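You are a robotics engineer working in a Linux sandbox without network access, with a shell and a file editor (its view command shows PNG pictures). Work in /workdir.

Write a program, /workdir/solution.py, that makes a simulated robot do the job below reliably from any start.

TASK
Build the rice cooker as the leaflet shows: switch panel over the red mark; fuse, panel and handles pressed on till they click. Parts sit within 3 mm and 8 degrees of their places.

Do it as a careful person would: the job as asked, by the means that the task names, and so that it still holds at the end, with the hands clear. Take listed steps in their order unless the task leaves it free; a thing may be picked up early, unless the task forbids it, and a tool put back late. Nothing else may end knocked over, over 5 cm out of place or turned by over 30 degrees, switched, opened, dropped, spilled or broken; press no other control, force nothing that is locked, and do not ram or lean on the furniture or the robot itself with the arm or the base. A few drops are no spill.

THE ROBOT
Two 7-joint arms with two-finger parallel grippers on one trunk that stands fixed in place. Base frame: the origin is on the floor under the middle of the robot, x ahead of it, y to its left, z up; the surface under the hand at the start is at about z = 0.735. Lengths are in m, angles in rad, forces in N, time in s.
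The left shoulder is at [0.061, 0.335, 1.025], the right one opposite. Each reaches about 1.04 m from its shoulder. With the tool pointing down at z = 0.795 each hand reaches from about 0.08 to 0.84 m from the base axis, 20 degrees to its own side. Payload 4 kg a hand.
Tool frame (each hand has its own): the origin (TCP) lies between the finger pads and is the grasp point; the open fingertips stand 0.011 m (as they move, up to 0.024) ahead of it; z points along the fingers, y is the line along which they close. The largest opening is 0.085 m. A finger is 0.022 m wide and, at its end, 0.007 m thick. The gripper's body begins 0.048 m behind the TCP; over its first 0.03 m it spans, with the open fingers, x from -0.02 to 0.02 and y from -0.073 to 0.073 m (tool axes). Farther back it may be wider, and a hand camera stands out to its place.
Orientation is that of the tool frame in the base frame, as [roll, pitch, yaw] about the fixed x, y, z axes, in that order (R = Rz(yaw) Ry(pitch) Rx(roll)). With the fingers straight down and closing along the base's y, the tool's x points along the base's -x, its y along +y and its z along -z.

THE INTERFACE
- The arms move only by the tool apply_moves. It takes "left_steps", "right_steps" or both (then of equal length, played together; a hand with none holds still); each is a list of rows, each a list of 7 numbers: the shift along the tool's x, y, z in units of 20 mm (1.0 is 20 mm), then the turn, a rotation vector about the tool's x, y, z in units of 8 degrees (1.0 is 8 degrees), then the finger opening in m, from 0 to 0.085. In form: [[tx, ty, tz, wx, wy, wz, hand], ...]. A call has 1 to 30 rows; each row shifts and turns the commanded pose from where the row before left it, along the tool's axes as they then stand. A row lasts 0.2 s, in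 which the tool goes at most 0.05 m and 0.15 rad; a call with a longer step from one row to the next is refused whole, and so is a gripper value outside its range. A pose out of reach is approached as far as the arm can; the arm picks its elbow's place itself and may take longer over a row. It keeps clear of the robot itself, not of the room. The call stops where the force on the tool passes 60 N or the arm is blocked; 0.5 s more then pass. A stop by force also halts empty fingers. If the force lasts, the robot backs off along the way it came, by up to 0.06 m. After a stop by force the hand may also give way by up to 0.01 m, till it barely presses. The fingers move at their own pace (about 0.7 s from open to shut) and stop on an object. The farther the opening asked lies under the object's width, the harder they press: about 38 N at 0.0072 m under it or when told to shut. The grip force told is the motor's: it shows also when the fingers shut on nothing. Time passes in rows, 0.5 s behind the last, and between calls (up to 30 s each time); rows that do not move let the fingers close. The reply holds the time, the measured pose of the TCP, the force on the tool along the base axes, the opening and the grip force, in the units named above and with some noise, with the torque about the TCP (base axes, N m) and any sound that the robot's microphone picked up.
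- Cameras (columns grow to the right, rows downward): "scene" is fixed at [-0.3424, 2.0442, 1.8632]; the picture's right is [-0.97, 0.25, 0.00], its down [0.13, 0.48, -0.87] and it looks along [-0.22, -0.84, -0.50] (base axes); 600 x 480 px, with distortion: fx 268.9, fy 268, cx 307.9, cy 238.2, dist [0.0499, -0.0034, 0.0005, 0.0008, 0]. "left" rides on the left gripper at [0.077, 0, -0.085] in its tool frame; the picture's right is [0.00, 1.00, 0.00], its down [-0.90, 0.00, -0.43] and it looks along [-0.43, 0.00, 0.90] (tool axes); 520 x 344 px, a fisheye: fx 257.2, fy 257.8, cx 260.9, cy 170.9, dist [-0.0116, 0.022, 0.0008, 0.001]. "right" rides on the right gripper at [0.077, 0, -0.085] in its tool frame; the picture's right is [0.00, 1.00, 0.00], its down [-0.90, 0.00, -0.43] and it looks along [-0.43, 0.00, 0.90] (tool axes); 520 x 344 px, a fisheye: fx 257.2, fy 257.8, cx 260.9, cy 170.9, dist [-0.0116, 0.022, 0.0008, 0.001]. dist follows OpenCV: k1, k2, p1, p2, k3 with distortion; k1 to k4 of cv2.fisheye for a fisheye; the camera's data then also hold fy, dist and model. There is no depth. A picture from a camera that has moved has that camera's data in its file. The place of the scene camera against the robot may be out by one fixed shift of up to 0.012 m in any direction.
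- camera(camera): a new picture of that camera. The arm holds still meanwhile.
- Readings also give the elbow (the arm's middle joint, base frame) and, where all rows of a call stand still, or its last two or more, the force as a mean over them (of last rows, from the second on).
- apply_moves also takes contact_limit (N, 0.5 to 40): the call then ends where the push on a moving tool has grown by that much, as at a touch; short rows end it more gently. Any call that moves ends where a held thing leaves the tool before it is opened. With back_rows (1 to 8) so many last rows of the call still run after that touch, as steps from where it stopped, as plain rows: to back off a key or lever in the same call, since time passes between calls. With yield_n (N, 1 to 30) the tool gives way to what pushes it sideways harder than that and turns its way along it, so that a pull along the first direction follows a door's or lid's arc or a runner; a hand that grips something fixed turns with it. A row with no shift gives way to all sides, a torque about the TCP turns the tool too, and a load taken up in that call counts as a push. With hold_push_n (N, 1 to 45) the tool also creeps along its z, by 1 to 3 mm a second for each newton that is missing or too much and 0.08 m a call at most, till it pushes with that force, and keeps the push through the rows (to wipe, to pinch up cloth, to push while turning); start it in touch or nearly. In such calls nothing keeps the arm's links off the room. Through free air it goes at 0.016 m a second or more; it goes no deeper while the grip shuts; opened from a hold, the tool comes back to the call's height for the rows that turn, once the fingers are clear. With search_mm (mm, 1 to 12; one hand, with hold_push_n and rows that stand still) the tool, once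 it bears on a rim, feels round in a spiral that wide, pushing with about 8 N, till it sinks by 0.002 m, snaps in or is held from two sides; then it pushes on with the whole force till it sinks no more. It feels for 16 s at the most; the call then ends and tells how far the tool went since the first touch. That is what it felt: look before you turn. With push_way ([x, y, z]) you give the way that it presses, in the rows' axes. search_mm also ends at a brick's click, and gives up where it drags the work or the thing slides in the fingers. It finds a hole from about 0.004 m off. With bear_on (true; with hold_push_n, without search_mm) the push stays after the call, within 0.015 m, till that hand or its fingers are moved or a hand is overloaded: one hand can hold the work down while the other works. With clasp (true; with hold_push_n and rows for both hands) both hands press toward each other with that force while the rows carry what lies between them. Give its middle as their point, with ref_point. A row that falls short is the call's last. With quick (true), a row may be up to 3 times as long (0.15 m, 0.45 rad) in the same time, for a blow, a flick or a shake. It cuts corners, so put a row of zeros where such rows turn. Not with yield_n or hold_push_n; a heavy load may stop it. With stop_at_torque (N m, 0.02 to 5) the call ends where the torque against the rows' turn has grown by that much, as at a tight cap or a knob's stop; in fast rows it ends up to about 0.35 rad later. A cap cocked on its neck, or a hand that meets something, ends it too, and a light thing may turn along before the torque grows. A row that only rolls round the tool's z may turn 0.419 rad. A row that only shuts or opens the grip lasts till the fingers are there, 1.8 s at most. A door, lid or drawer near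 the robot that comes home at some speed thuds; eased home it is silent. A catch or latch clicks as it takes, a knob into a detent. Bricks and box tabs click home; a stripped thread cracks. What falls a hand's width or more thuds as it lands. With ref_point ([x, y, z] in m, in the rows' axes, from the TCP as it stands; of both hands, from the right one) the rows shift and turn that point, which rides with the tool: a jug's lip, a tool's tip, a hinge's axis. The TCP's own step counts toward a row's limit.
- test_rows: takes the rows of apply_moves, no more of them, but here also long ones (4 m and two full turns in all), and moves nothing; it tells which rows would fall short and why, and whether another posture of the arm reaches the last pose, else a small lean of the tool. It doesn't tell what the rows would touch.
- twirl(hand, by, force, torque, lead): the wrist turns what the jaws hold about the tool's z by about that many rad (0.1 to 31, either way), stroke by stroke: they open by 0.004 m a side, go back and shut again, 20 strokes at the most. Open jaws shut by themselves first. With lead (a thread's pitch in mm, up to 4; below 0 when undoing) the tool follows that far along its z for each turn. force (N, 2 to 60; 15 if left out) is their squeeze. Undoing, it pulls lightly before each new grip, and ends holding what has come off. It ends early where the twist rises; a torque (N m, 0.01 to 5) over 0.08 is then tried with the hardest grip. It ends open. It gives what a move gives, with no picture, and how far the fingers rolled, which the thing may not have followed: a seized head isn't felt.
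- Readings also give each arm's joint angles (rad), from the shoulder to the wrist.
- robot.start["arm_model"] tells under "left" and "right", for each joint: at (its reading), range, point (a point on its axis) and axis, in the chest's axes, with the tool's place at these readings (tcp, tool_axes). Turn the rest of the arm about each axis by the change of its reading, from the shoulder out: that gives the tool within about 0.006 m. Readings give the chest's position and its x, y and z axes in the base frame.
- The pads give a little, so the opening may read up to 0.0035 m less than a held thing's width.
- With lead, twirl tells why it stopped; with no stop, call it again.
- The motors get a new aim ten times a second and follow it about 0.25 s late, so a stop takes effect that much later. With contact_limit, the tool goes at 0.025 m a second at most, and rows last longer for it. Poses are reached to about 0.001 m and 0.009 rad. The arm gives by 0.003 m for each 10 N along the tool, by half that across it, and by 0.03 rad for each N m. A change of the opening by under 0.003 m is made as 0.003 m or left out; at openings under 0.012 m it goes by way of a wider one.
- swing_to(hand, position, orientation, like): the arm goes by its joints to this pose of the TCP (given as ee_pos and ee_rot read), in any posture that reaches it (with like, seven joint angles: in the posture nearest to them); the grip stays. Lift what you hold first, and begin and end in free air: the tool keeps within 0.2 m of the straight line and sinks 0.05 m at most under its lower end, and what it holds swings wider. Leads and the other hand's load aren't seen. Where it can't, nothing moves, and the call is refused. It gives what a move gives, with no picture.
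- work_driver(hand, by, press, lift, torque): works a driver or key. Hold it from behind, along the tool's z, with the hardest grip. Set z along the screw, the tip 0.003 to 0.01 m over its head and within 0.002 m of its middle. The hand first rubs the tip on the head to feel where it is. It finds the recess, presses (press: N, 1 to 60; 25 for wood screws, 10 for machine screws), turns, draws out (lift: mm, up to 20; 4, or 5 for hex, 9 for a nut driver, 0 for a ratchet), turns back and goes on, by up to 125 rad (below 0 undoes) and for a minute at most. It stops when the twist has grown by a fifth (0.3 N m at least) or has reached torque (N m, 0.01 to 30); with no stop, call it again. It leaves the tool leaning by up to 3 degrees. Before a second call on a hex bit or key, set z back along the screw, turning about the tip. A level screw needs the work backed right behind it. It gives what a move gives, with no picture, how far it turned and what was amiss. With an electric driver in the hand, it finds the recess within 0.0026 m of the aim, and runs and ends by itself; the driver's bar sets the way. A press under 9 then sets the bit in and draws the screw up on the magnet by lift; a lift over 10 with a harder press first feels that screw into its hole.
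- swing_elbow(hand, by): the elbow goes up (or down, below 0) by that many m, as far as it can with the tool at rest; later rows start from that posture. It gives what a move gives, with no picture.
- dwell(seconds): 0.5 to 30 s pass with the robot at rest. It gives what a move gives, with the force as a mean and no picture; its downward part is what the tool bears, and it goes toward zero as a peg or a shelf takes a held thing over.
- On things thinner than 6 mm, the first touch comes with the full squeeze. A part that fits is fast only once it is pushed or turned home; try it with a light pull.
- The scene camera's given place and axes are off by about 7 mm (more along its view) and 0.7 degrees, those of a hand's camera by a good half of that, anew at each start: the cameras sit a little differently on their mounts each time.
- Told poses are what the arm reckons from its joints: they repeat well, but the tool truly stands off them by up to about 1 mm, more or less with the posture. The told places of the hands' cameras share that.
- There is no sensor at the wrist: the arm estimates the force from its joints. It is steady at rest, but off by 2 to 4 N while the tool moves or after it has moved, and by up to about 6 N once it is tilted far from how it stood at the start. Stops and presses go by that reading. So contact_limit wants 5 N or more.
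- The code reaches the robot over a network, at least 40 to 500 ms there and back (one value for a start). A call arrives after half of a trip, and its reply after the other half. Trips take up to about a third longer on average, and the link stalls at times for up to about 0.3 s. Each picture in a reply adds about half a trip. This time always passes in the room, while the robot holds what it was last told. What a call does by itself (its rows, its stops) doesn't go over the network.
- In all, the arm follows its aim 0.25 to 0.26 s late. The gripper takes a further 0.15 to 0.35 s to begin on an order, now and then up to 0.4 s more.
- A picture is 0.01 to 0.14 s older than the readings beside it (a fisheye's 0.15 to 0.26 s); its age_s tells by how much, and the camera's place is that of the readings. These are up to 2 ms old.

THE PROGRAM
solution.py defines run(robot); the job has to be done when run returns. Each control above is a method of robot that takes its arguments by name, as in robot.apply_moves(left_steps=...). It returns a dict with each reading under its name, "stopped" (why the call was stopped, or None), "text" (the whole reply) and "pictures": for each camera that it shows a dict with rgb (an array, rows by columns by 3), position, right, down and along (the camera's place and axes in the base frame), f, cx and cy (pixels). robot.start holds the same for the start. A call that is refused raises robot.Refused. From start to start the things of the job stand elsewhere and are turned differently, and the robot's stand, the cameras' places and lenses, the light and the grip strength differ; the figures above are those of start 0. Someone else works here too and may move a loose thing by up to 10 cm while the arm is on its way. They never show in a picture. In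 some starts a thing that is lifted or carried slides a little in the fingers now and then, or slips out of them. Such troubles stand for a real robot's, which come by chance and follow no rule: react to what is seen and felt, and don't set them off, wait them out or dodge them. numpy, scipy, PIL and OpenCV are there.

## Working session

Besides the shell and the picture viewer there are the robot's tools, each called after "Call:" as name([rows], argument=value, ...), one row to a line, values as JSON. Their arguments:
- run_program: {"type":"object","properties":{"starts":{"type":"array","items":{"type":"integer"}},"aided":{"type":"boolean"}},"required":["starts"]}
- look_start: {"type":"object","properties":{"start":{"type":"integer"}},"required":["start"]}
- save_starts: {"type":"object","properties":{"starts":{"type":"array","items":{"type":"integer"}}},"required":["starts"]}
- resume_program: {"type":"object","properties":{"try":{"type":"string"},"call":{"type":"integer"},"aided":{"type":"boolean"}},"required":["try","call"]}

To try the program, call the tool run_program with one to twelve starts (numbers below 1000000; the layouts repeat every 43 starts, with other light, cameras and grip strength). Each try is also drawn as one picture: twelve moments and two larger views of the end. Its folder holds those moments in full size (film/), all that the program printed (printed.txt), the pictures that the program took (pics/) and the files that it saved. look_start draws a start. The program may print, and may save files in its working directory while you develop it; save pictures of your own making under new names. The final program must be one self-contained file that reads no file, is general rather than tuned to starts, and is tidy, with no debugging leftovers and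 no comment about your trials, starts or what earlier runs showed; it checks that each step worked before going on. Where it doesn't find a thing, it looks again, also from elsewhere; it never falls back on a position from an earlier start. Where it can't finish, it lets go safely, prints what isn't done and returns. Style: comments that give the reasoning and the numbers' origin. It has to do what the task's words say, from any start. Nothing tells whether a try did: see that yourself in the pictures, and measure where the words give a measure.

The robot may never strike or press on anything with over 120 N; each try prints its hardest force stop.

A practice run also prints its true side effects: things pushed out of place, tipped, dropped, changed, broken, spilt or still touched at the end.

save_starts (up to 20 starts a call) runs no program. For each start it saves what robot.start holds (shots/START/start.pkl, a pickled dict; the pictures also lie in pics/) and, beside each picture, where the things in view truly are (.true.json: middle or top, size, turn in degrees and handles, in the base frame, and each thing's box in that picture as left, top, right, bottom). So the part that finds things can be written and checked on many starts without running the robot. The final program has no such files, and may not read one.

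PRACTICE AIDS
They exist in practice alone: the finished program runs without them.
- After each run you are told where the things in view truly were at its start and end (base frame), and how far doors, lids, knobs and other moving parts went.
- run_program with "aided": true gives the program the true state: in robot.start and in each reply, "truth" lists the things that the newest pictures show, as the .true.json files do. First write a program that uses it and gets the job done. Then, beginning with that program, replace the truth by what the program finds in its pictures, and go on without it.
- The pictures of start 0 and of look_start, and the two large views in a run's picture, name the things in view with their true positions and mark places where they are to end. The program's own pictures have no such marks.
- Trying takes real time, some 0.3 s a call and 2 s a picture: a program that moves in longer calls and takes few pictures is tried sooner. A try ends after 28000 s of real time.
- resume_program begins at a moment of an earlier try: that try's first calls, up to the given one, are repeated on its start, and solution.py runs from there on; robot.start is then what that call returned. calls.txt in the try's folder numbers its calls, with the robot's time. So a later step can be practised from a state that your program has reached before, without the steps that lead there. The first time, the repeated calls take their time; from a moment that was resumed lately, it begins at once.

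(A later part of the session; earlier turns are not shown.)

```bash
cd /workdir && wc -l src/*.py && cat build.py b.sh && cat src/p0_head.py src/p1_shapes.py
```

```text
   158 src/dev.py
    86 src/p0_head.py
   374 src/p1_shapes.py
   262 src/p2_vision.py
   203 src/p2b_find.py
   180 src/p3_arm.py
   302 src/p4_plan.py
   508 src/p5_job.py
    77 src/x.py
  2150 total
import sys
parts=sys.argv[1:]
open('/workdir/solution.py','w').write(''.join(open(f'/workdir/src/{p}.py').read() for p in parts))
cd /workdir && python build.py p0_head p1_shapes p2_vision p2b_find p3_arm p4_plan p5_job dev "$@" && python -m py_compile solution.py
"""Build the rice cooker of the leaflet, part by part.

The program keeps a model of the bench: every part is a few boxes and tubes with a pose.
The hand cameras find the parts by their outlines and colours, and each pose is fitted
anew just before the part is gripped or something is put on it. A small planner chooses
hand, grip and way so that nothing is touched; a part that lies on its side, or that no
single grip can bring to its seat, is first stood on a free spot of the bench. Every part
is looked at in its seat before the next one is fetched.

Lengths are in metres (MM turns millimetres into them), poses are 4 x 4 matrices in the
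robot's base frame.
"""
import copy
import heapq
import itertools
from collections import Counter, namedtuple
from contextlib import contextmanager, suppress
from functools import cache, cached_property

import cv2
import numpy as np
from scipy.spatial.transform import Rotation

MM = 0.001
DEG = np.pi / 180
X, Y, Z = np.eye(3)
BENCH_Z = 0.735                       # the top of the bench, as the task gives it


class Trouble(Exception):
    """A step did not come off; the text says what was seen or felt."""


# ---------------------------------------------------------------- poses

def turn(vector):
    """The rotation matrix of a rotation vector."""
    return cv2.Rodrigues(np.asarray(vector, float))[0]


def turn_vector(matrix):
    return Rotation.from_matrix(matrix).as_rotvec()


def frame(origin=(0, 0, 0), axes=np.eye(3)):
    pose = np.eye(4)
    pose[:3, :3], pose[:3, 3] = axes, origin
    return pose


def spin(angle):
    return frame(axes=turn(angle * Z))


def raised(pose, height):
    return frame(height * Z) @ pose


def inverse(pose):
    return frame(-pose[:3, :3].T @ pose[:3, 3], pose[:3, :3].T)


def carry(pose, points):
    """Points given in the pose's own axes, in the outer frame."""
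    return points @ pose[:3, :3].T + pose[:3, 3]


def nudged(pose, step, axes, pivot):
    """The pose shifted by step[:3] and turned about the pivot by step[3:], both in these axes."""
    rotation = turn(axes @ step[3:])
    return frame(pivot - rotation @ pivot + axes @ step[:3], rotation) @ pose


def apart(a, b):
    """The distance and the angle between two poses."""
    cosine = (np.trace(a[:3, :3].T @ b[:3, :3]) - 1) / 2
    return np.linalg.norm(a[:3, 3] - b[:3, 3]), np.arccos(np.clip(cosine, -1, 1))


def unit(vectors):
    return vectors / (np.linalg.norm(vectors, axis=-1, keepdims=True) + 1e-12)


def polar(radius, degrees):
    return radius * np.cos(degrees * DEG), radius * np.sin(degrees * DEG)


# ---------------------------------------------------------------- shapes (built from millimetres)
# An edge sample is a row of seven numbers: a point, the tangent there, and a polarity:
# +1 where the inside of the outline is the brighter side, -1 the darker, 0 if it varies.

def line(start, end, polarity=0):
    start, end = np.array(start) * MM, np.array(end) * MM
    count = int(np.clip(np.linalg.norm(end - start) / (2 * MM), 3, 16))
    share = (np.arange(count)[:, None] + 1) / (count + 1)
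    return np.c_[start + share * (end - start), np.tile([*unit(end - start), polarity], (count, 1))]


def circle(radius, z, at=(0, 0), polarity=0):
    count = int(np.clip(3 * radius, 12, 90))
    angle = np.arange(count) * 2 * np.pi / count
    cos, sin, one = np.cos(angle), np.sin(angle), np.ones(count)
    return np.c_[np.c_[at[0] + radius * cos, at[1] + radius * sin, z * one] * MM,
                 -sin, cos, 0 * one, polarity * one]


def rectangle(xs, ys, z, polarity=0):
    corners = [(xs[0], ys[0], z), (xs[1], ys[0], z), (xs[1], ys[1], z), (xs[0], ys[1], z)]
    return np.vstack([line(corners[i - 1], corners[i], polarity) for i in range(4)])


def slab(low, high, eye, rays):
    """Where rays enter and leave the space between two values of each coordinate."""
    rays = np.where(np.abs(rays) < 1e-9, 1e-9, rays)
    first, second = (low - eye) / rays, (high - eye) / rays
    return np.minimum(first, second), np.maximum(first, second)


SKIN = 0.3 * MM     # rays meet a solid this far under its surface, so it does not hide its own edges


class Box:
    def __init__(self, xs, ys, zs):
        self.spans = [sorted(xs), sorted(ys), sorted(zs)]
        self.low, self.high = np.array(self.spans).T * MM

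    def distance(self, points):
        out = np.maximum(self.low - points, points - self.high)
        return np.linalg.norm(np.maximum(out, 0), axis=1) + np.minimum(out.max(1), 0)

    def hit(self, eye, rays):
        """How far each ray goes before it meets the solid."""
        enter, leave = slab(self.low + SKIN, self.high - SKIN, eye, rays)
        enter, leave = enter.max(1), leave.min(1)
        return np.where((enter < leave) & (leave > 0), enter, np.inf)

    def top(self, polarity):
        xs, ys, zs = self.spans
        return rectangle(xs, ys, zs[1], polarity)

    def edges(self):
        xs, ys, zs = self.spans
        return np.vstack([rectangle(xs, ys, z) for z in zs]
                         + [line((x, y, zs[0]), (x, y, zs[1])) for x in xs for y in ys])


class Tube:
    """An upright cylinder, with a bore or without."""

    def __init__(self, radius, zs, bore=0, at=(0, 0)):
        self.sizes = radius, zs, at
        self.radius, self.bore, self.at = radius * MM, bore * MM, np.array(at) * MM
        self.low = np.r_[self.at - self.radius, zs[0] * MM]
        self.high = np.r_[self.at + self.radius, zs[1] * MM]

    def distance(self, points):
        radius = np.linalg.norm(points[:, :2] - self.at, axis=1)
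        across = np.maximum(radius - self.radius, self.bore - radius if self.bore else -1)
        along = np.maximum(self.low[2] - points[:, 2], points[:, 2] - self.high[2])
        return (np.hypot(np.maximum(across, 0), np.maximum(along, 0))
                + np.minimum(np.maximum(across, along), 0))

    def _within(self, radius, eye, rays):
        offset = eye[:2] - self.at
        square = (rays[:, :2] ** 2).sum(1) + 1e-12
        middle = -rays[:, :2] @ offset / square
        rest = middle ** 2 - (offset @ offset - radius ** 2) / square
        half = np.where(rest > 0, np.sqrt(np.abs(rest)), -np.inf)
        return middle - half, middle + half

    def hit(self, eye, rays):
        enter, leave = slab(self.low[2] + SKIN, self.high[2] - SKIN, eye[2], rays[:, 2])
        near, far = self._within(self.radius - SKIN, eye, rays)
        enter, leave = np.maximum(enter, near), np.minimum(leave, far)
        if self.bore:
            near, far = self._within(self.bore + SKIN, eye, rays)
            enter = np.where((near < enter) & (enter < far), far, enter)
        return np.where((enter < leave) & (leave > 0), enter, np.inf)

    def edges(self):
        radius, zs, at = self.sizes
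        return np.vstack([circle(radius, z, at) for z in zs])

    def flanks(self, eye):
        """The two straight lines of its outline, seen from the eye."""
        radius, zs, at = self.sizes
        offset = eye[:2] - self.at
        heading = np.arctan2(offset[1], offset[0])
        spread = np.arccos(min(1, self.radius / np.linalg.norm(offset)))
        feet = [np.add(at, polar(radius, (heading + side * spread) / DEG)) for side in (-1, 1)]
        return np.vstack([line((*foot, zs[0]), (*foot, zs[1])) for foot in feet])


Pinch = namedtuple("Pinch", "point direction width cost")
Mark = namedtuple("Mark", "normal light dark channel contrast size")


class Kind:
    """A sort of part, upright, with the origin in the middle of its underside.

    solids:  what the hand must keep clear of, and what hides other things
    edges:   what the cameras see of it; flanked are the tubes whose sides show as well
    alike:   the turns that leave it the same; a round part has them in steps of 15 degrees
    pinches: where the fingers may close
    bite:    how far under its top the fingertips may reach, in mm
    rests:   the ways it can lie on the bench besides upright
    spare:   how much wider than the part the fingers come down, in mm
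    release: how far they open to let it go, in mm
    marks:   what tells apart the faces that its outline leaves alike
    """

    def __init__(self, name, solids, edges, colour, folds, pinches=(), bite=0, spare=12, release=6,
                 flanked=(), flips=False, rests=(), marks=()):
        self.name, self.solids, self.colour = name, solids, colour
        self.flanked, self.marks = flanked, marks
        self.edges = np.vstack(edges)
        self.low = np.min([solid.low for solid in solids], axis=0)
        self.high = np.max([solid.high for solid in solids], axis=0)
        self.middle = np.r_[0, 0, self.high[2] / 2]
        self.folds, self.round, self.rests = folds, folds == ROUND, [np.eye(3), *rests]
        self.alike = [spin(2 * np.pi * i / folds) for i in range(folds)]
        if flips:
            over = frame(2 * self.middle, turn(np.pi * X))
            self.alike += [pose @ over for pose in self.alike]
        self.pinches, self.bite, self.spare, self.release = pinches, bite * MM, spare * MM, release * MM
        self.skin = np.vstack([solid.edges()[::2, :3] for solid in solids])
        self.reach = np.linalg.norm(self.skin - self.middle, axis=1).max()
        cloud = np.random.default_rng(0).uniform(self.low, self.high, (3000, 3))
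        self.core = cloud[self.distance(cloud) < -0.5 * MM][:80]

    def distance(self, points):
        return np.min([solid.distance(points) for solid in self.solids], axis=0)


ROUND = 24
RED, GREEN = 0, 1
ON_SIDE, ON_END = turn(np.pi / 2 * X), turn(np.pi / 2 * Y)
HEADINGS = range(0, 360, 15)
PIN_CIRCLE = [polar(42, angle) for angle in (90, 210, 330)]
SOCKET = polar(44, 30)
THERMOSTAT = polar(44, 150)
FRONT_BLADE, FRONT_LEDGE = 91.8, 6      # radius of the blade, height of the ledge under it
SIDE_BLADE, SIDE_LEDGE = 95, 68


def pinch(x, y, degrees, width, cost=0):
    return Pinch(np.array([x, y, 0]) * MM, np.array([*polar(1, degrees), 0]), width * MM, cost)


def across(width):
    """Pinches through the axis of a round part."""
    return [pinch(0, 0, angle, width) for angle in HEADINGS if angle < 180]


def on_wall(inner, outer):
    """Pinches with one finger on either side of a ring."""
    return [pinch(*polar((inner + outer) / 2, angle), angle, outer - inner) for angle in HEADINGS]


def under_flange(wall, flange, overhang, width, lean):
    """Pinches on a flanged rim. Upright pads would touch the flange alone, and the pot would
    swing about it; so they lean until the outer fingertip props the wall below."""
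    pinches = []
    for angle in HEADINGS:
        out = np.array([*polar(1, angle), 0])
        direction = np.cos(lean * DEG) * out - np.sin(lean * DEG) * Z
        tip = wall * out + (flange - overhang / np.tan(lean * DEG)) * Z - width / 2 * direction
        pinches.append(Pinch(tip * MM, direction, width * MM, 0))
    return pinches


def patch(xs, ys, zs):
    return np.array(list(itertools.product(xs, ys, zs))) * MM


def block(name, length, width, height, colour, folds, **more):
    """Pinches through the middle, and 5 mm off it to keep the fingers farther from something."""
    box = Box((-length / 2, length / 2), (-width / 2, width / 2), (0, height))
    pinches = [Pinch((height / 2 * Z + offset) * MM, axis, size * MM, 0.3 * offset.any())
               for axis, size in ((X, length), (Y, width), (Z, height))
               for offset in (0 * X, *(5 * np.eye(3)), *(-5 * np.eye(3))) if offset @ axis == 0]
    return Kind(name, [box], [box.edges()], colour, folds, pinches, **more)


# All sizes were triangulated from close pictures of the parts.
# The base's red mark, the shell's front ledge and the switch arm's bar point along -y.
SOCKET_BOX = Box((SOCKET[0] - 16.4, SOCKET[0] + 16.4), (SOCKET[1] - 9.4, SOCKET[1] + 9.4), (8, 14))
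BASE = Kind(
    "base",
    [Tube(81, (0, 8)), Tube(81, (8, 16), 72), Tube(76.5, (16, 26), 72), Tube(4.8, (8, 26)),
     Tube(8, (8, 18.7), at=THERMOSTAT), *[Tube(3, (8, 18), at=pin) for pin in PIN_CIRCLE],
     SOCKET_BOX,
     Box((-9.5, -5.5), (-62, -50), (8, 18)), Box((5.5, 9.5), (-62, -50), (8, 18))],
    [circle(72.1, 25.9, polarity=-1), circle(72, 8.8, polarity=1), circle(81, 15.9),
     circle(3.6, 26, polarity=1), circle(8, 18.7, THERMOSTAT, 1),
     *[circle(2.2, 18, pin, 1) for pin in PIN_CIRCLE], SOCKET_BOX.top(1)],
    "dark", 1)
POST_TUBE = Tube(7.6, (0, 22), 3.3)
POST = Kind("ceramic post", [POST_TUBE], [POST_TUBE.edges(), circle(3.4, 20.7)], "pale", ROUND,
            across(15.2), bite=15, flanked=[POST_TUBE], flips=True, rests=[ON_SIDE])
LETTERS = patch(range(-10, 11), (-1.5, 0, 1.5), [16])
FUSE = block("thermal fuse", 26, 12, 16, "orange", 2, bite=8, rests=[ON_SIDE],
             marks=[Mark(Z, LETTERS, LETTERS, RED, 0.17, 3 * MM)])
LEVER = Kind(
    "switch arm", [Tube(11, (0, 8), 5.5), Box((-4.5, 4.5), (-67, -9), (0, 8))],
    [circle(11, 8), circle(6.3, 8, polarity=-1), line((-4.5, -12, 8), (-4.5, -67, 8)),
     line((4.5, -67, 8), (4.5, -12, 8)), line((-4.5, -67, 8), (4.5, -67, 8))],
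    "pale", 1, [pinch(0, -28, 0, 9), pinch(0, -42, 0, 9, 1), pinch(0, -55, 0, 9, 2),
                *[pinch(0, 0, angle, 22, 2.5) for angle in (0, 15, -15)]], bite=6)
SPRING_TUBE = Tube(8, (0, 12), 6)
SPRING = Kind("sensor spring", [SPRING_TUBE], [circle(8.05, z, polarity=1) for z in (1, 11.3)],
              "gold", ROUND, across(16), bite=9, flanked=[SPRING_TUBE], flips=True, rests=[ON_SIDE])
# A flat pad, 22 mm wide, meets the plate's bore 8.3 mm from its middle.
PLATE = Kind(
    "heating plate", [Tube(60, (11, 19), 13.8), *[Tube(3, (0, 11), at=pin) for pin in PIN_CIRCLE]],
    [circle(60.2, 19.3), circle(60, 11), circle(13.8, 18.3), *[circle(4.2, 19, pin) for pin in PIN_CIRCLE]],
    "pale", 3, on_wall(8.3, 60), bite=9, spare=8)
SENSOR_TUBE = Tube(12.4, (0, 16))
SENSOR = Kind("pot sensor", [SENSOR_TUBE], [SENSOR_TUBE.edges(), circle(3.8, 16)], "pale", ROUND,
              across(24.8), bite=9, flanked=[SENSOR_TUBE])
SHELL_TUBE = Tube(81, (0, 100), 77)
LEDGES = [Box((-20.5, 20.5), (-100, -80), (0, FRONT_LEDGE)),
          *[Box((80 * s, 102 * s), (-15.3, 15.3), (SIDE_LEDGE - 4, SIDE_LEDGE)) for s in (-1, 1)]]
BLADES = [Box((-10, 10), (-FRONT_BLADE - 2, -FRONT_BLADE + 2), (FRONT_LEDGE, 20.6)),
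          *[Box((SIDE_BLADE * s - 2.2, SIDE_BLADE * s + 2.2), (-10, 10), (SIDE_LEDGE, 78.6)) for s in (-1, 1)]]
SHELL = Kind(
    "shell", [SHELL_TUBE, *LEDGES, *BLADES],
    [circle(81, 100, polarity=1), circle(77, 99.7, polarity=-1), circle(81, 0), circle(77, 1),
     *[box.top(-1) for box in LEDGES], *[box.top(1) for box in BLADES]],
    "pale", 1, on_wall(76.2, 81), bite=20, spare=20, flanked=[SHELL_TUBE])
LAMPS = Mark(-Y, patch((-12, -10, 10, 12), [-8], (46, 48)), patch((-19, -2, 2, 19), [-8], (46, 48)), GREEN, 0.4, 8 * MM)
SLOT = Mark(-Z, patch((-19, -17, 17, 19), (-1, 1), [0]), patch((-7, -3, 3, 7), (-1, 1), [0]), RED, 0.3, 8 * MM)
PANEL = block("switch panel", 46, 16, 56, "red", 1, bite=20, rests=[ON_SIDE], marks=[LAMPS, SLOT])
HANDLE = block("side handle", 46, 22, 17, "dark", 2, bite=11)
POT_TUBE = Tube(71.8, (7, 88), 68.7)
POT = Kind(
    "inner pot", [POT_TUBE, Tube(77, (86, 89.4), 70), Tube(69, (0, 10))],
    [circle(76.8, 89.4, polarity=1), circle(68.8, 88, polarity=-1), circle(72, 8), circle(68.9, 9.9)],
    "dark", ROUND, under_flange(71.8, 86, 4.3, 8.4, 25), spare=24, release=15, flanked=[POT_TUBE])
KNOB_TUBE = Tube(15, (31, 42))
LID = Kind(
    "lid", [Tube(66, (0, 8)), Tube(78, (8, 10.6)), Tube(55, (10, 17)), Tube(30, (17, 22)),
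            Tube(7, (22, 31)), KNOB_TUBE],
    [circle(78, 10.2), circle(15.2, 42)], "pale", ROUND, across(30), bite=12, spare=16,
    flanked=[KNOB_TUBE])

COUNTS = {SHELL: 1, BASE: 1, POT: 1, LID: 1, PLATE: 1,
          PANEL: 1, FUSE: 1, LEVER: 1, HANDLE: 2, SENSOR: 1, SPRING: 1, POST: 3}
LARGE = [SHELL, BASE, POT, LID, PLATE]


def obstacle(name, solid):
    return Kind(name, [solid], [solid.edges()], None, 1)


# The furniture keeps its place around the middle of the blue mat (x ahead, y to the left).
MAT_HALF = np.array([185, 350]) * MM
WALL = obstacle("wall", Box((-700, 700), (-500, -385), (-100, 900)))
NEXT_PLACE = obstacle("next workplace", Box((-200, 400), (375, 1000), (0, 70)))
LEAFLET = obstacle("leaflet", Box((0, 60), (-215, 215), (0, 340)))
LEAFLET_ON_MAT = frame((178 * MM, 0, 0), turn(37 * DEG * Y))
IDLE_HAND = obstacle("other hand", Tube(105, (-30, 400)))


class Thing:
    """A part or a piece of furniture. Once it is mounted, it goes along with its host."""

    def __init__(self, kind, pose):
        self.kind, self.host, self.step = kind, None, None
        self.pose = pose
        self.faces_known = not kind.marks

    @property
    def pose(self):
        return self.host.pose @ self._pose if self.host else self._pose

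    @pose.setter
    def pose(self, pose):
        self._pose = inverse(self.host.pose) @ pose if self.host else pose

    @property
    def middle(self):
        return carry(self.pose, self.kind.middle)

    def distance(self, points):
        return self.kind.distance(carry(inverse(self.pose), points))

    def hit(self, eye, rays):
        eye, rays = carry(inverse(self.pose), eye), rays @ self.pose[:3, :3]
        enter, leave = slab(self.kind.low, self.kind.high, eye, rays)
        near, length = enter.max(1) < leave.min(1), np.full(len(rays), np.inf)
        if near.any():
            length[near] = np.min([solid.hit(eye, rays[near]) for solid in self.kind.solids], axis=0)
        return length


def resting(kind, x, y, heading, rest=np.eye(3)):
    """The pose of a part that rests on the bench with its middle over x, y."""
    axes = turn(heading * Z) @ rest
    middle = axes @ kind.middle
    return frame((x - middle[0], y - middle[1], BENCH_Z - (kind.skin @ axes[2]).min()), axes)


# ---------------------------------------------------------------- the gripper

CAMERA = np.array([0.077, 0, -0.085])         # in the tool frame, as the task gives them
CAMERA_AXES = np.array([[0, 1, 0], [-0.9026, 0, -0.4305], [-0.4305, 0, 0.9026]]).T
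WRIST = 0.31                                  # from the tool point back to the wrist's middle
PAD = 11 * MM                                 # half a finger's width


def tip_ahead(opening):
    """How far the fingertips stand ahead of the tool point: they swing on 57.5 mm links,
    from 11 mm when open to 24 mm when shut."""
    return np.sqrt(0.0575 ** 2 - (opening / 2 - 0.0055) ** 2) - 0.033


def pad_edges(side):
    """The edges of one open finger's pad that the hand's own camera sees."""
    return np.vstack([line((-10.6, 42.6 * side, -24), (-10.6, 42.6 * side, 6), side),
                      line((-8, 42.6 * side, 9.9), (8, 42.6 * side, 9.9), side),
                      line((11, 44 * side, -26), (11, 44 * side, 6), -side),
                      line((11, 49.2 * side, -26), (11, 49.2 * side, -3), side),
                      line((11, 44 * side, 6.5), (11, 49 * side, 6.5), side),
                      line((11, 44 * side, -27.2), (11, 49 * side, -27.2), side)])


PADS = Kind("pads", [Box((-8, 8), (45 * side, 48 * side), (-24, 5)) for side in (-1, 1)],
            [pad_edges(side) for side in (-1, 1)], None, 1)


@cache
def hand_balls(opening):
    """Balls (x, y, z, radius) that cover the hand, measured in pictures of one hand by the other.
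    The fingers are bare points; all the rest is made some 4 mm too large."""
    half, tip = opening / 2 / MM, tip_ahead(opening) / MM
    balls = [(x, side * (half + y), tip - back, 0)
             for side in (-1, 1) for x in (-11, -4, 4, 11)
             for back, thick in ((0, 7), (5, 9), (11, 11), (18, 13), (26, 14), (36, 15))
             for y in (0, thick)]
    for side, x in itertools.product((-1, 1), (-9, 9)):
        balls += [(x, side * (half + y), tip - 50, 12) for y in (8, 24)]
        balls += [(x, side * y, z, 14) for y, z in ((half / 2 + 42, -58), (60, -80), (30, -60))]
    balls += [(x, y, -60, 13) for x in (-9, 9) for y in (-12, 12)]
    balls += [(0, 0, -85, 30), (-43, -10, -92, 18), (-43, 10, -92, 18), (-43, 0, -108, 22),
              (82, 0, -98, 27), (55, 0, -115, 18), (60, -25, -148, 29), (60, 25, -148, 29)]
    balls += [(0, 0, z, 44) for z in (-125, -160, -195)]
    balls += [(0, 0, z, 56) for z in (-235, -275, -310)]
    return np.array(balls) * MM


def hand_screens(opening):
    """Boxes that hide from the hand's camera what the fingers and their links hide."""
    half, tip = opening / 2 / MM, tip_ahead(opening) / MM
    boxes = [Box((-21, 21), (-78, 78), (-100, tip - 52))]
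    for side in (-1, 1):
        boxes += [Box((-12.5, 12.5), (side * half, side * (half + 15)), (tip - 40, tip + 1.5)),
                  Box((-21, 21), (side * (half - 3), side * (half + 36)), (-60, tip - 36))]
    return boxes
```

```bash
cd /workdir && cat src/p2_vision.py src/p2b_find.py
```

```text
# ---------------------------------------------------------------- pictures

def sample(image, pixels, mode=cv2.INTER_LINEAR):
    return cv2.remap(image, pixels.astype(np.float32), None, mode, borderMode=cv2.BORDER_REPLICATE)


class Eye:
    """What is learnt about one hand's camera: how it really sits, and its colour cast."""

    def __init__(self):
        self.error = np.zeros(6)      # shift and turn, in the camera's own axes
        self.gain = np.ones(3)


class Shot:
    """One fisheye picture of a hand camera."""

    def __init__(self, picture, eye, opening):
        self.picture, self.eye, self.rgb, self.lens = picture, eye, picture["rgb"], picture["dist"]
        self.focal = np.array([picture["f"], picture["fy"]])
        self.centre = np.array([picture["cx"], picture["cy"]])
        axes = np.array([picture["right"], picture["down"], picture["along"]]).T
        self.told = frame(picture["position"], Rotation.from_matrix(axes).as_matrix())
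        self.tool = self.told @ inverse(frame(CAMERA, CAMERA_AXES))
        self.screens = [] if opening is None else hand_screens(opening)

    def imagined_at(self, tool, opening):
        """The same camera at another pose of the tool, to tell what would be in sight there."""
        shot = copy.copy(self)
        shot.tool, shot.told, shot.screens = tool, tool @ frame(CAMERA, CAMERA_AXES), hand_screens(opening)
        return shot

    @property
    def pose(self):
        return self.told @ frame(self.eye.error[:3], turn(self.eye.error[3:]))

    @property
    def place(self):
        return self.pose[:3, 3]

    @cached_property
    def _light(self):
        """The square root evens out the contrast of edges in light and in shadow."""
        return cv2.GaussianBlur(np.sqrt(self.rgb.astype(np.float32) / 255 + 0.01), (0, 0), 0.6)

    @cached_property
    def _yellow(self):
        """The spring's coils glitter all over; only its hue shows where it ends."""
        _, green, blue = cv2.split(cv2.GaussianBlur(np.float32(self.rgb * self.eye.gain + 10), (0, 0), 0.6))
        return np.dstack([0.3 * np.clip(np.log(green / blue), 0.05, 0.6)] * 3)

    def tones(self, kind):
        """The picture in which to look for the edges of this kind of part."""
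        return self._yellow if kind.colour == "gold" else self._light

    def _stretch(self, angle):
        return 1 + sum(k * angle ** (2 * i + 2) for i, k in enumerate(self.lens))

    def project(self, points):
        local = carry(inverse(self.pose), points)
        off_axis = np.hypot(local[..., 0], local[..., 1]) + 1e-12
        angle = np.minimum(np.arctan2(off_axis, local[..., 2]), 1.6)
        return self.centre + self.focal * local[..., :2] * (angle * self._stretch(angle) / off_axis)[..., None]

    def rays(self, pixels):
        flat = (pixels - self.centre) / self.focal
        angle = stretched = np.linalg.norm(flat, axis=-1)
        for _ in range(4):
            angle = stretched / self._stretch(angle)
        local = np.concatenate([unit(flat) * np.sin(angle)[..., None], np.cos(angle)[..., None]], -1)
        return local @ self.pose[:3, :3].T

    def covers(self, pixels):
        """The picture's corners are black from 1.05 focal lengths on."""
        size = np.array(self.rgb.shape[1::-1])
        return (np.all((pixels > 4) & (pixels < size - 5), axis=-1)
                & (np.linalg.norm((pixels - self.centre) / self.focal, axis=-1) < 1.02))

    def free_run(self, rays, things):
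        """How far the rays go before they meet the hand or one of the things."""
        eye, local = carry(inverse(self.tool), self.place), rays @ self.tool[:3, :3]
        return np.min([box.hit(eye, local) for box in self.screens]
                      + [thing.hit(self.place, rays) for thing in things], axis=0)

    def open_view(self, things):
        """A mask of the picture: 1 where neither the hand nor one of the things is in the way."""
        shape = self.rgb.shape[1::-1]
        grid = np.stack(np.meshgrid(*[np.arange(1.5, size, 4) for size in shape]), -1)
        pixels = grid.reshape(-1, 2)
        free = self.covers(pixels) & np.isinf(self.free_run(self.rays(pixels), things))
        return cv2.resize(free.reshape(grid.shape[:2]).astype(np.float32), shape)

    def shows(self, points, things):
        length = np.linalg.norm(points - self.place, axis=1)
        return (self.covers(self.project(points))
                & (self.free_run(unit(points - self.place), things) > length - 0.5 * MM))

    def edges_of(self, thing, others):
        """The thing's edge samples that should be in sight, in its own frame."""
        eye = carry(inverse(thing.pose), self.place)
        edges = np.vstack([thing.kind.edges] + [tube.flanks(eye) for tube in thing.kind.flanked])
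        return edges[self.shows(carry(thing.pose, edges[:, :3]), [thing, *others])]

    def outline(self, pose, edges):
        """Pixels of the edge samples, and their normals (inward) in the picture."""
        pixels = self.project(carry(pose, edges[:, :3]))
        along = unit(self.project(carry(pose, edges[:, :3] + 0.1 * MM * edges[:, 3:6])) - pixels)
        return pixels, np.c_[along[:, 1], -along[:, 0]]

    def colour_at(self, points):
        return sample(self.rgb, self.project(points)[None])[0] * self.eye.gain


# ---------------------------------------------------------------- fitting a part's pose to its edges

FAINT = 0.025       # a step in tone over one pixel that stands clear of the cameras' grain

# The task gives about 4 mm, more along the view, and 0.4 degrees for a hand camera's mount.
MOUNT_DOUBT = np.r_[3 * MM, 3 * MM, 5 * MM, [0.4 * DEG] * 3]

Fit = namedtuple("Fit", "share count")    # the share of the visible edge samples that were found
CONVINCING, CERTAIN = 0.4, 0.6            # a bare mat shows 0.1, a part in full light 0.8
PLENTY = 50                               # fewer samples than this may fit by chance
CLOSE = (5, 4, 3, 2, 1.5)                 # search widths in pixels for a close picture


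def edge_strength(steps, polarity):
    """The strength of steps in tone (last axis: colours), nil where they go the wrong way."""
    wrong = polarity * steps.sum(-1) < 0
    return np.where(wrong, 0, np.linalg.norm(steps, axis=-1))


def snap(tones, pixels, normals, polarity, reach):
    """The strongest edge within reach of each pixel along its normal: offset and strength."""
    offsets = np.arange(-reach - 0.75, reach + 0.76, 0.25)
    path = pixels[:, None] + offsets[:, None] * normals[:, None]
    sideways = 0.7 * normals[:, None, ::-1] * (1, -1)
    profile = sum(sample(tones, path + k * sideways, cv2.INTER_CUBIC) for k in (-1, 0, 1)) / 3
    strength = edge_strength(profile[:, 4:] - profile[:, :-4], polarity[:, None])
    before, at, after = strength[:, :-2], strength[:, 1:-1], strength[:, 2:]
    offsets = offsets[3:-3]
    # Only true peaks count, and of two alike the nearer one.
    rank = np.where((at >= before) & (at > after), at, 0) * np.exp(-0.5 * (offsets / reach) ** 2)
    best = np.arange(len(pixels)), rank.argmax(1)
    bend = before[best] - 2 * at[best] + after[best] - 1e-9
    shift = np.clip(0.5 * (before[best] - after[best]) / bend, -1, 1)
    return offsets[best[1]] + 0.25 * shift, np.where(rank[best] > 0, at[best], 0)


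def sweep(thing, shots, others, spans, axes=np.eye(3)):
    """Move the thing to the best of a grid of poses. spans: {degree of freedom: values}."""
    steps = np.zeros((np.prod([len(values) for values in spans.values()]), 6))
    steps[:, list(spans)] = list(itertools.product(*spans.values()))
    score = np.zeros(len(steps))
    turns, group = np.unique(steps[:, 3:], axis=0, return_inverse=True)
    for shot in shots:
        smooth = cv2.GaussianBlur(shot.tones(thing.kind), (0, 0), 0.7)
        slopes = [cv2.Sobel(smooth, -1, 1 - i, i, scale=1 / 8) for i in range(2)]
        for index, rotation in enumerate(turns):
            turned = Thing(thing.kind, nudged(thing.pose, np.r_[0, 0, 0, rotation], axes, thing.middle))
            edges = shot.edges_of(turned, others)
            if len(edges) == 0:
                continue
            members = group.ravel() == index
            _, normals = shot.outline(turned.pose, edges)
            pixels = shot.project(carry(turned.pose, edges[:, :3]) + (steps[members, :3] @ axes.T)[:, None])
            slope = sum(sample(slopes[i], pixels) * normals[:, i, None] for i in range(2))
            strength = edge_strength(slope, edges[:, 6])
            # A blank surface scores about 0.25, and so must an edge that is out of sight.
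            score[members] += (strength / (strength + FAINT) - 0.25).sum(1)
    thing.pose = nudged(thing.pose, steps[score.argmax()], axes, thing.middle)


def refine(things, shots, others, doubt, axes=np.eye(3), reaches=(3, 2, 1.5, 1.5), pads=(), focus=None):
    """Least-squares fit of the things' poses to the edges near their outlines.

    doubt: how far off each of the six degrees of freedom (in these axes) may be; 0 holds it.
    pads: pictures of the open fingers; the mounts of these cameras are then fitted as well.
    focus: a place where the fit matters most. Near it, the camera's errors are the same as
        they were for the part that was picked up, and cancel.
    The edges of what is mounted on a thing count as its own."""
    riders = [other for other in others if other.host in things]
    pairs = [(shot, thing, [other for other in things + others if other is not thing])
             for shot in shots for thing in things + riders]
    pairs += [(shot, Thing(PADS, shot.tool), []) for shot in pads]
    eyes = [shot.eye for shot in pads]
    starts, errors = [(thing.pose, thing.middle) for thing in things], [eye.error for eye in eyes]
    scale = np.array([doubt] * len(things) + [MOUNT_DOUBT] * len(eyes), float)
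    free = np.nonzero(scale)

    def adopt(values):
        steps = np.zeros(scale.shape)
        steps[free] = values * scale[free]
        for thing, (start, pivot), step in zip(things, starts, steps):
            thing.pose = nudged(start, step, axes, pivot)
        for eye, error, step in zip(eyes, errors, steps[len(things):]):
            eye.error = error + step

    def misses():
        return np.concatenate([((shot.project(carry(thing.pose, points)) - found) * normals).sum(1)
                               for shot, thing, points, found, normals in matches])

    values = np.zeros(len(free[0]))
    for reach in reaches:
        matches, strengths, worths = [], [], []
        for shot, thing, screens in pairs:
            edges = shot.edges_of(thing, screens)
            if len(edges):
                points = carry(thing.pose, edges[:, :3])
                pixels, normals = shot.outline(thing.pose, edges)
                # Nearer than 0.14 m a pixel is finer than the model's 0.5 mm; steps grow to match.
                step = np.maximum(0.14 / np.linalg.norm(points - shot.place, axis=1, keepdims=True), 1)
                offset, strength = snap(shot.tones(thing.kind), pixels, normals * step, edges[:, 6], reach)
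                found = pixels + offset[:, None] * normals * step
                matches.append((shot, thing, edges[:, :3], found, normals / step))
                strengths.append(strength)
                # The pads alone are free of the arm's error of up to 1 mm, which a whole picture shares.
                worth = np.full(len(edges), 100 if thing.kind is PADS else 1)
                if focus is not None:
                    worth = 0.15 + 3 * np.exp(-((points - focus) ** 2).sum(1) / (30 * MM) ** 2)
                worths.append(worth)
        if not matches:
            return Fit(0, 0)
        strength, miss, slopes = np.concatenate(strengths), misses(), []
        for probe in np.eye(len(values)) * 1e-3:
            adopt(values + probe)
            slopes.append((misses() - miss) / 1e-3)
        slopes, change = np.reshape(slopes, (len(values), len(miss))).T, np.zeros(len(values))
        for _ in range(5):
            # Neighbouring samples err together, so each counts as good to one pixel only.
            weight = np.concatenate(worths) * strength ** 2 / (strength ** 2 + (2 * FAINT) ** 2)
            weight = weight / (1 + ((miss + slopes @ change) / (reach / 3)) ** 2)
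            change = -np.linalg.solve(slopes.T * weight @ slopes + np.eye(len(values)),
                                      slopes.T @ (weight * miss) + values)
        values = values + change
        adopt(values)
    return Fit(np.mean((np.abs(misses()) < 1.1) & (strength > FAINT)), len(strength))


def settle(thing, shots, others, shift=6 * MM, swing=6 * DEG):
    """Fit a thing that rests on something level and is within shift and swing of its pose."""
    kind = thing.kind
    upright_round = kind.round and abs(thing.pose[2, 2]) > 0.9
    slides = np.linspace(-shift, shift, 2 * int(np.ceil(shift / (1.2 * MM))) + 1)
    swings = np.linspace(-swing, swing, 2 * int(np.ceil(swing * kind.reach / (2.5 * MM))) + 1)
    sweep(thing, shots, others, {0: slides, 1: slides, 5: [0] if upright_round else swings})
    return refine([thing], shots, others, (3 * MM, 3 * MM, 0, 0, 0, 0 if upright_round else 5 * DEG))


def refit(thing, shot, others, doubt, spans, axes=np.eye(3), focus=None):
    """Fit a thing to a close picture: from its pose, and in case it has slid, from the best of
    a grid of poses (see sweep). That second fit counts only if it is clearly the better one."""
    start = thing.pose
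    near, near_pose = refine([thing], [shot], others, doubt, axes, CLOSE, focus=focus), thing.pose
    thing.pose = start
    sweep(thing, [shot], others, spans, axes)
    wide = refine([thing], [shot], others, doubt, axes, CLOSE, focus=focus)
    if wide.share > max(near.share + 0.04, CERTAIN) and wide.count > PLENTY:
        return wide
    thing.pose = near_pose
    return near


# ---------------------------------------------------------------- finding things

class Area:
    """A grid of level places, for pictures redrawn as if from straight above."""

    def __init__(self, low, high, cell):
        self.cell = cell
        self.places = np.stack(np.meshgrid(*map(np.arange, low, high, (cell, cell))), -1)

    def pixels(self, shot, z):
        """Where the shot shows each place at that height (worked out coarsely, then spread)."""
        shape = self.places.shape[1::-1]
        coarse = cv2.resize(self.places, (shape[0] // 3, shape[1] // 3))
        return cv2.resize(shot.project(np.dstack([coarse, np.full(coarse.shape[:2], z)])), shape)


MAT_COLOUR = np.array([98, 122, 140])         # every camera's colours are scaled to show it so


def find_mat(shots):
    """The pose of the blue mat, or None; the cameras' colour casts are set by it."""
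    area = Area((0.1, -0.9), (1.1, 0.7), 5 * MM)
    votes, colours = np.zeros(area.places.shape[:2], np.float32), {shot.eye: [] for shot in shots}
    for shot in shots:
        pixels = area.pixels(shot, BENCH_Z)
        rgb = sample(cv2.GaussianBlur(shot.rgb, (0, 0), 1), pixels)
        red, green, blue = np.moveaxis(np.log(rgb + 4.0), -1, 0)
        seen = (sample(shot.open_view([]), pixels) > 0.5) & (rgb[..., 1] > 70)
        # Whatever the cast, the mat is the bluest large thing; wood is 0.6 less blue in the log.
        blueness = blue - red - np.percentile((blue - red)[seen], 95)
        mat = seen & (blueness > -0.13)
        votes += mat.astype(float) - (seen & (blueness < -0.5))
        colours[shot.eye].append(rgb[mat])
    for eye, seen in colours.items():
        eye.gain = MAT_COLOUR / np.median(np.vstack(seen), axis=0)
    best, pose = 0.25, None                   # a quarter of the mat must have been seen
    offsets = np.stack(np.meshgrid(*[np.arange(-80, 81) * area.cell] * 2), -1)
    for heading in np.arange(-20, 21) * DEG:
        inside = np.all(np.abs(offsets @ turn(heading * Z)[:2, :2]) < MAT_HALF, axis=-1)
        score = cv2.filter2D(votes, -1, np.float32(inside / inside.sum()), borderType=cv2.BORDER_CONSTANT)
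        if score.max() > best:
            place = area.places[np.unravel_index(score.argmax(), score.shape)]
            best, pose = score.max(), frame((*place, BENCH_Z), turn(heading * Z))
    return pose


def has_colour(thing, shots, others):
    """Whether the pictures show the thing's colour where it is thought to be."""
    points, seen = carry(thing.pose, thing.kind.core), []
    for shot in shots:
        shown = shot.shows(points, others)
        if shown.mean() > 0.3:
            seen.append(np.median(shot.colour_at(points[shown]), axis=0))
    if not seen:
        return False
    red, green, blue = np.median(seen, axis=0) + 4
    grey = 0.75 < red / green < 1.35 and 0.8 < green / blue < 1.3
    return {"dark": grey and green < 125, "pale": grey and green > 85, "red": red > 1.6 * green,
            "orange": red > 1.1 * green > 1.3 * blue, "gold": green > 1.1 * blue}[thing.kind.colour]


def borne_out(thing, fit, shots, others):
    """A fair fit needs the right colour as well. A good one does not: glare can bleach a part."""
    return fit.share > CERTAIN or fit.share > CONVINCING and has_colour(thing, shots, others)


def edge_field(kind, area, shots, masks, z):
    """The edges that lie at this height, as vectors of twice their direction, so that light
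    and dark sides count alike. Edges at other heights do not line up between the pictures."""
    total, weight = 0, 0.7
    for shot, mask in zip(shots, masks):
        pixels = area.pixels(shot, z)
        tones = sample(shot.tones(kind), pixels)
        dx, dy = (cv2.Sobel(tones, -1, 1 - i, i, scale=1 / 8) for i in range(2))
        field = np.dstack([cv2.transform(part, np.ones((1, 3))) for part in (dx * dx - dy * dy, 2 * dx * dy)])
        field /= (cv2.magnitude(*cv2.split(field)) + FAINT ** 2)[..., None]
        # A picture counts less from 0.3 m on, where its pixels grow larger than the grid's.
        square = ((area.places - shot.place[:2]) ** 2).sum(-1) + (shot.place[2] - z) ** 2
        seen = np.float32(sample(mask, pixels) * np.minimum(1, 0.3 ** 2 / square))[..., None]
        total, weight = total + field * seen, weight + seen
    return cv2.GaussianBlur(total / weight, (0, 0), 0.8)


def likely_places(kind, rest, area, shots, masks):
    """Scores and poses on the bench at which the part's upper outline matches the edges best."""
    model, above = Thing(kind, resting(kind, 0, 0, 0, rest)), np.array([0, 0, 100.0])
    upright = rest[2, 2] > 0.9
    edges = np.vstack([kind.edges] + [tube.flanks(100 * rest[2]) for tube in kind.flanked if not upright])
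    points, tangents = carry(model.pose, edges[:, :3]), edges[:, 3:6] @ rest.T
    upper = model.hit(above, unit(points - above)) > np.linalg.norm(points - above, axis=1) - MM
    levels = np.round(points[:, 2] / MM).astype(int)
    level = max(set(levels[upper]), key=lambda value: (levels[upper] == value).sum() + value / 5)
    chosen = upper & (np.abs(levels - level) < 2)
    field = edge_field(kind, area, shots, masks, level * MM)
    # The large parts have round outlines; their heading is looked for afterwards.
    circular = kind in LARGE or (kind.round and upright)
    headings = [0] if circular else np.arange(0, (2 if kind is LEVER else 1) * np.pi, 3 * MM / kind.reach)
    half, scores = int(kind.reach / area.cell) + 2, []
    for heading in headings:
        axes = turn(heading * Z)
        column, row = np.round(points[chosen] @ axes[:2].T / area.cell).astype(int).T + half
        doubled = 2 * np.arctan2(*(tangents[chosen] @ axes[1::-1].T).T) + np.pi
        stencil = np.zeros((2 * half + 1, 2 * half + 1, 2), np.float32)
        np.add.at(stencil, (row, column), np.c_[np.cos(doubled), np.sin(doubled)] / len(row))
        scores.append(sum(cv2.filter2D(field[..., i], -1, stencil[..., i], borderType=cv2.BORDER_CONSTANT)
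                          for i in range(2)))
    score, best = np.max(scores, axis=0), np.argmax(scores, axis=0)
    peaks = np.argwhere((score == cv2.dilate(score, np.ones((11, 11)))) & (score > 0.12))
    return [(score[peak], resting(kind, *area.places[peak], headings[best[peak]], rest))
            for peak in map(tuple, peaks)]


def collide(thing, other):
    """Whether two parts would take up the same room. Large ones do not stand in one another."""
    if thing.kind in LARGE and other.kind in LARGE:
        return np.linalg.norm((thing.middle - other.middle)[:2]) < 0.1
    return other.kind in COUNTS and any(b.distance(carry(a.pose, a.kind.core)).min() < -MM
                                        for a, b in ((thing, other), (other, thing)))


def candidates(kind, count, mat, shots, others):
    """The likeliest things of this kind that the pictures show around the mat, so many for
    each way that it can rest."""
    area = Area(mat[:2, 3] - 0.38, mat[:2, 3] + (0.22, 0.38), (2.5 if kind in LARGE else 1.5) * MM)
    masks = [shot.open_view(others) for shot in shots]
    for rest in kind.rests:
        places = sorted(likely_places(kind, rest, area, shots, masks), key=lambda place: -place[0])
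        things = (Thing(kind, pose) for _, pose in places[:60])
        yield from itertools.islice((thing for thing in things if has_colour(thing, shots, others)
                                     and not any(collide(thing, other) for other in others)), count)


def nearest(shots, thing, count):
    """The pictures that show the thing best."""
    points = carry(thing.pose, thing.kind.core)
    return sorted(shots, key=lambda shot: -shot.shows(points, []).mean()
                  / np.linalg.norm(shot.place - thing.middle) ** 2)[:count]


def find_heading(thing, shots, others):
    if not thing.kind.round:
        sweep(thing, nearest(shots, thing, 4), others,
              {5: np.arange(0, 2 * np.pi / thing.kind.folds, 3 * DEG)})


ON_BENCH = np.array([4 * MM, 4 * MM, 0, 0, 0, 5 * DEG])


def find_pads(eye, shots):
    """The open fingers are all that stays in place from one picture to the next. Where they
    show tells roughly how the camera is shifted. Returns the picture of them alone."""
    own = [shot for shot in shots if shot.eye is eye]
    shot = Shot({**own[0].picture, "rgb": np.mean([shot.rgb for shot in own], axis=0)}, eye, None)
    pads, axes = Thing(PADS, shot.tool), shot.told[:3, :3]
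    across, along = np.arange(-12, 12.1, 0.75) * MM, np.arange(-16, 17, 2) * MM
    sweep(pads, [shot], [], {0: across, 1: across, 2: along}, axes)
    eye.error = eye.error + np.r_[(shot.tool - pads.pose)[:3, 3] @ axes, 0, 0, 0]
    return shot


def calibrate(things, shots, others, pads):
    """Fit the large parts and the cameras' mounts together. The pictures face different ways,
    so a mount's error cannot hide in the parts' places; the pads tell its shift from its turn."""
    for reaches in ((5, 4, 3), (3, 2, 1.5, 1.5)):
        for thing in things:
            find_heading(thing, shots, [other for other in things + others if other is not thing])
        fit = refine(things, shots, others, ON_BENCH, reaches=reaches, pads=pads)
    return fit


def mark_pixels(mark, pose, shot, others):
    """How many pixels the mark takes up in the picture; 0 if it is hidden or nearly edge-on."""
    points = carry(pose, np.vstack([mark.light, mark.dark]))
    toward = shot.place - points.mean(0)
    facing = unit(toward) @ pose[:3, :3] @ mark.normal
    if facing < 0.4 or not shot.shows(points, others).all():
        return 0
    return facing * mark.size * shot.focal[0] / np.linalg.norm(toward)


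def read_faces(thing, sightings, others):
    """A block's outline is the same after a half turn about any axis. Of these poses the thing
    takes the one that its marks bear out best. Returns its lead over the next different one.
    Each sighting is a picture and the middle of the block as that picture shows it."""
    kind, ranked = thing.kind, []
    for axis in (0 * X, X, Y, Z):
        turned, score = thing.pose @ nudged(np.eye(4), np.r_[0, 0, 0, np.pi * axis], np.eye(3), kind.middle), 0
        for mark, (shot, middle) in itertools.product(kind.marks, sightings):
            pose = frame(middle - thing.middle) @ turned
            pixels = mark_pixels(mark, pose, shot, others)
            if pixels > 2:
                light, dark = (shot.colour_at(carry(pose, points))[:, mark.channel] + 4
                               for points in (mark.light, mark.dark))
                contrast = np.log(np.percentile(light, 75) / np.percentile(dark, 25))
                print("    mark", axis, mark.normal, round(pixels, 1), round(contrast, 2))  #dev
                score += min(pixels - 2, 2) * np.clip(2 * contrast / mark.contrast - 2, -1, 1)
        ranked.append((score, turned))
    ranked.sort(key=lambda entry: -entry[0])
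    best, thing.pose = ranked[0]
    return best - next(score for score, pose in ranked
                       if min(apart(pose, thing.pose @ alike)[1] for alike in kind.alike) > 1)
```

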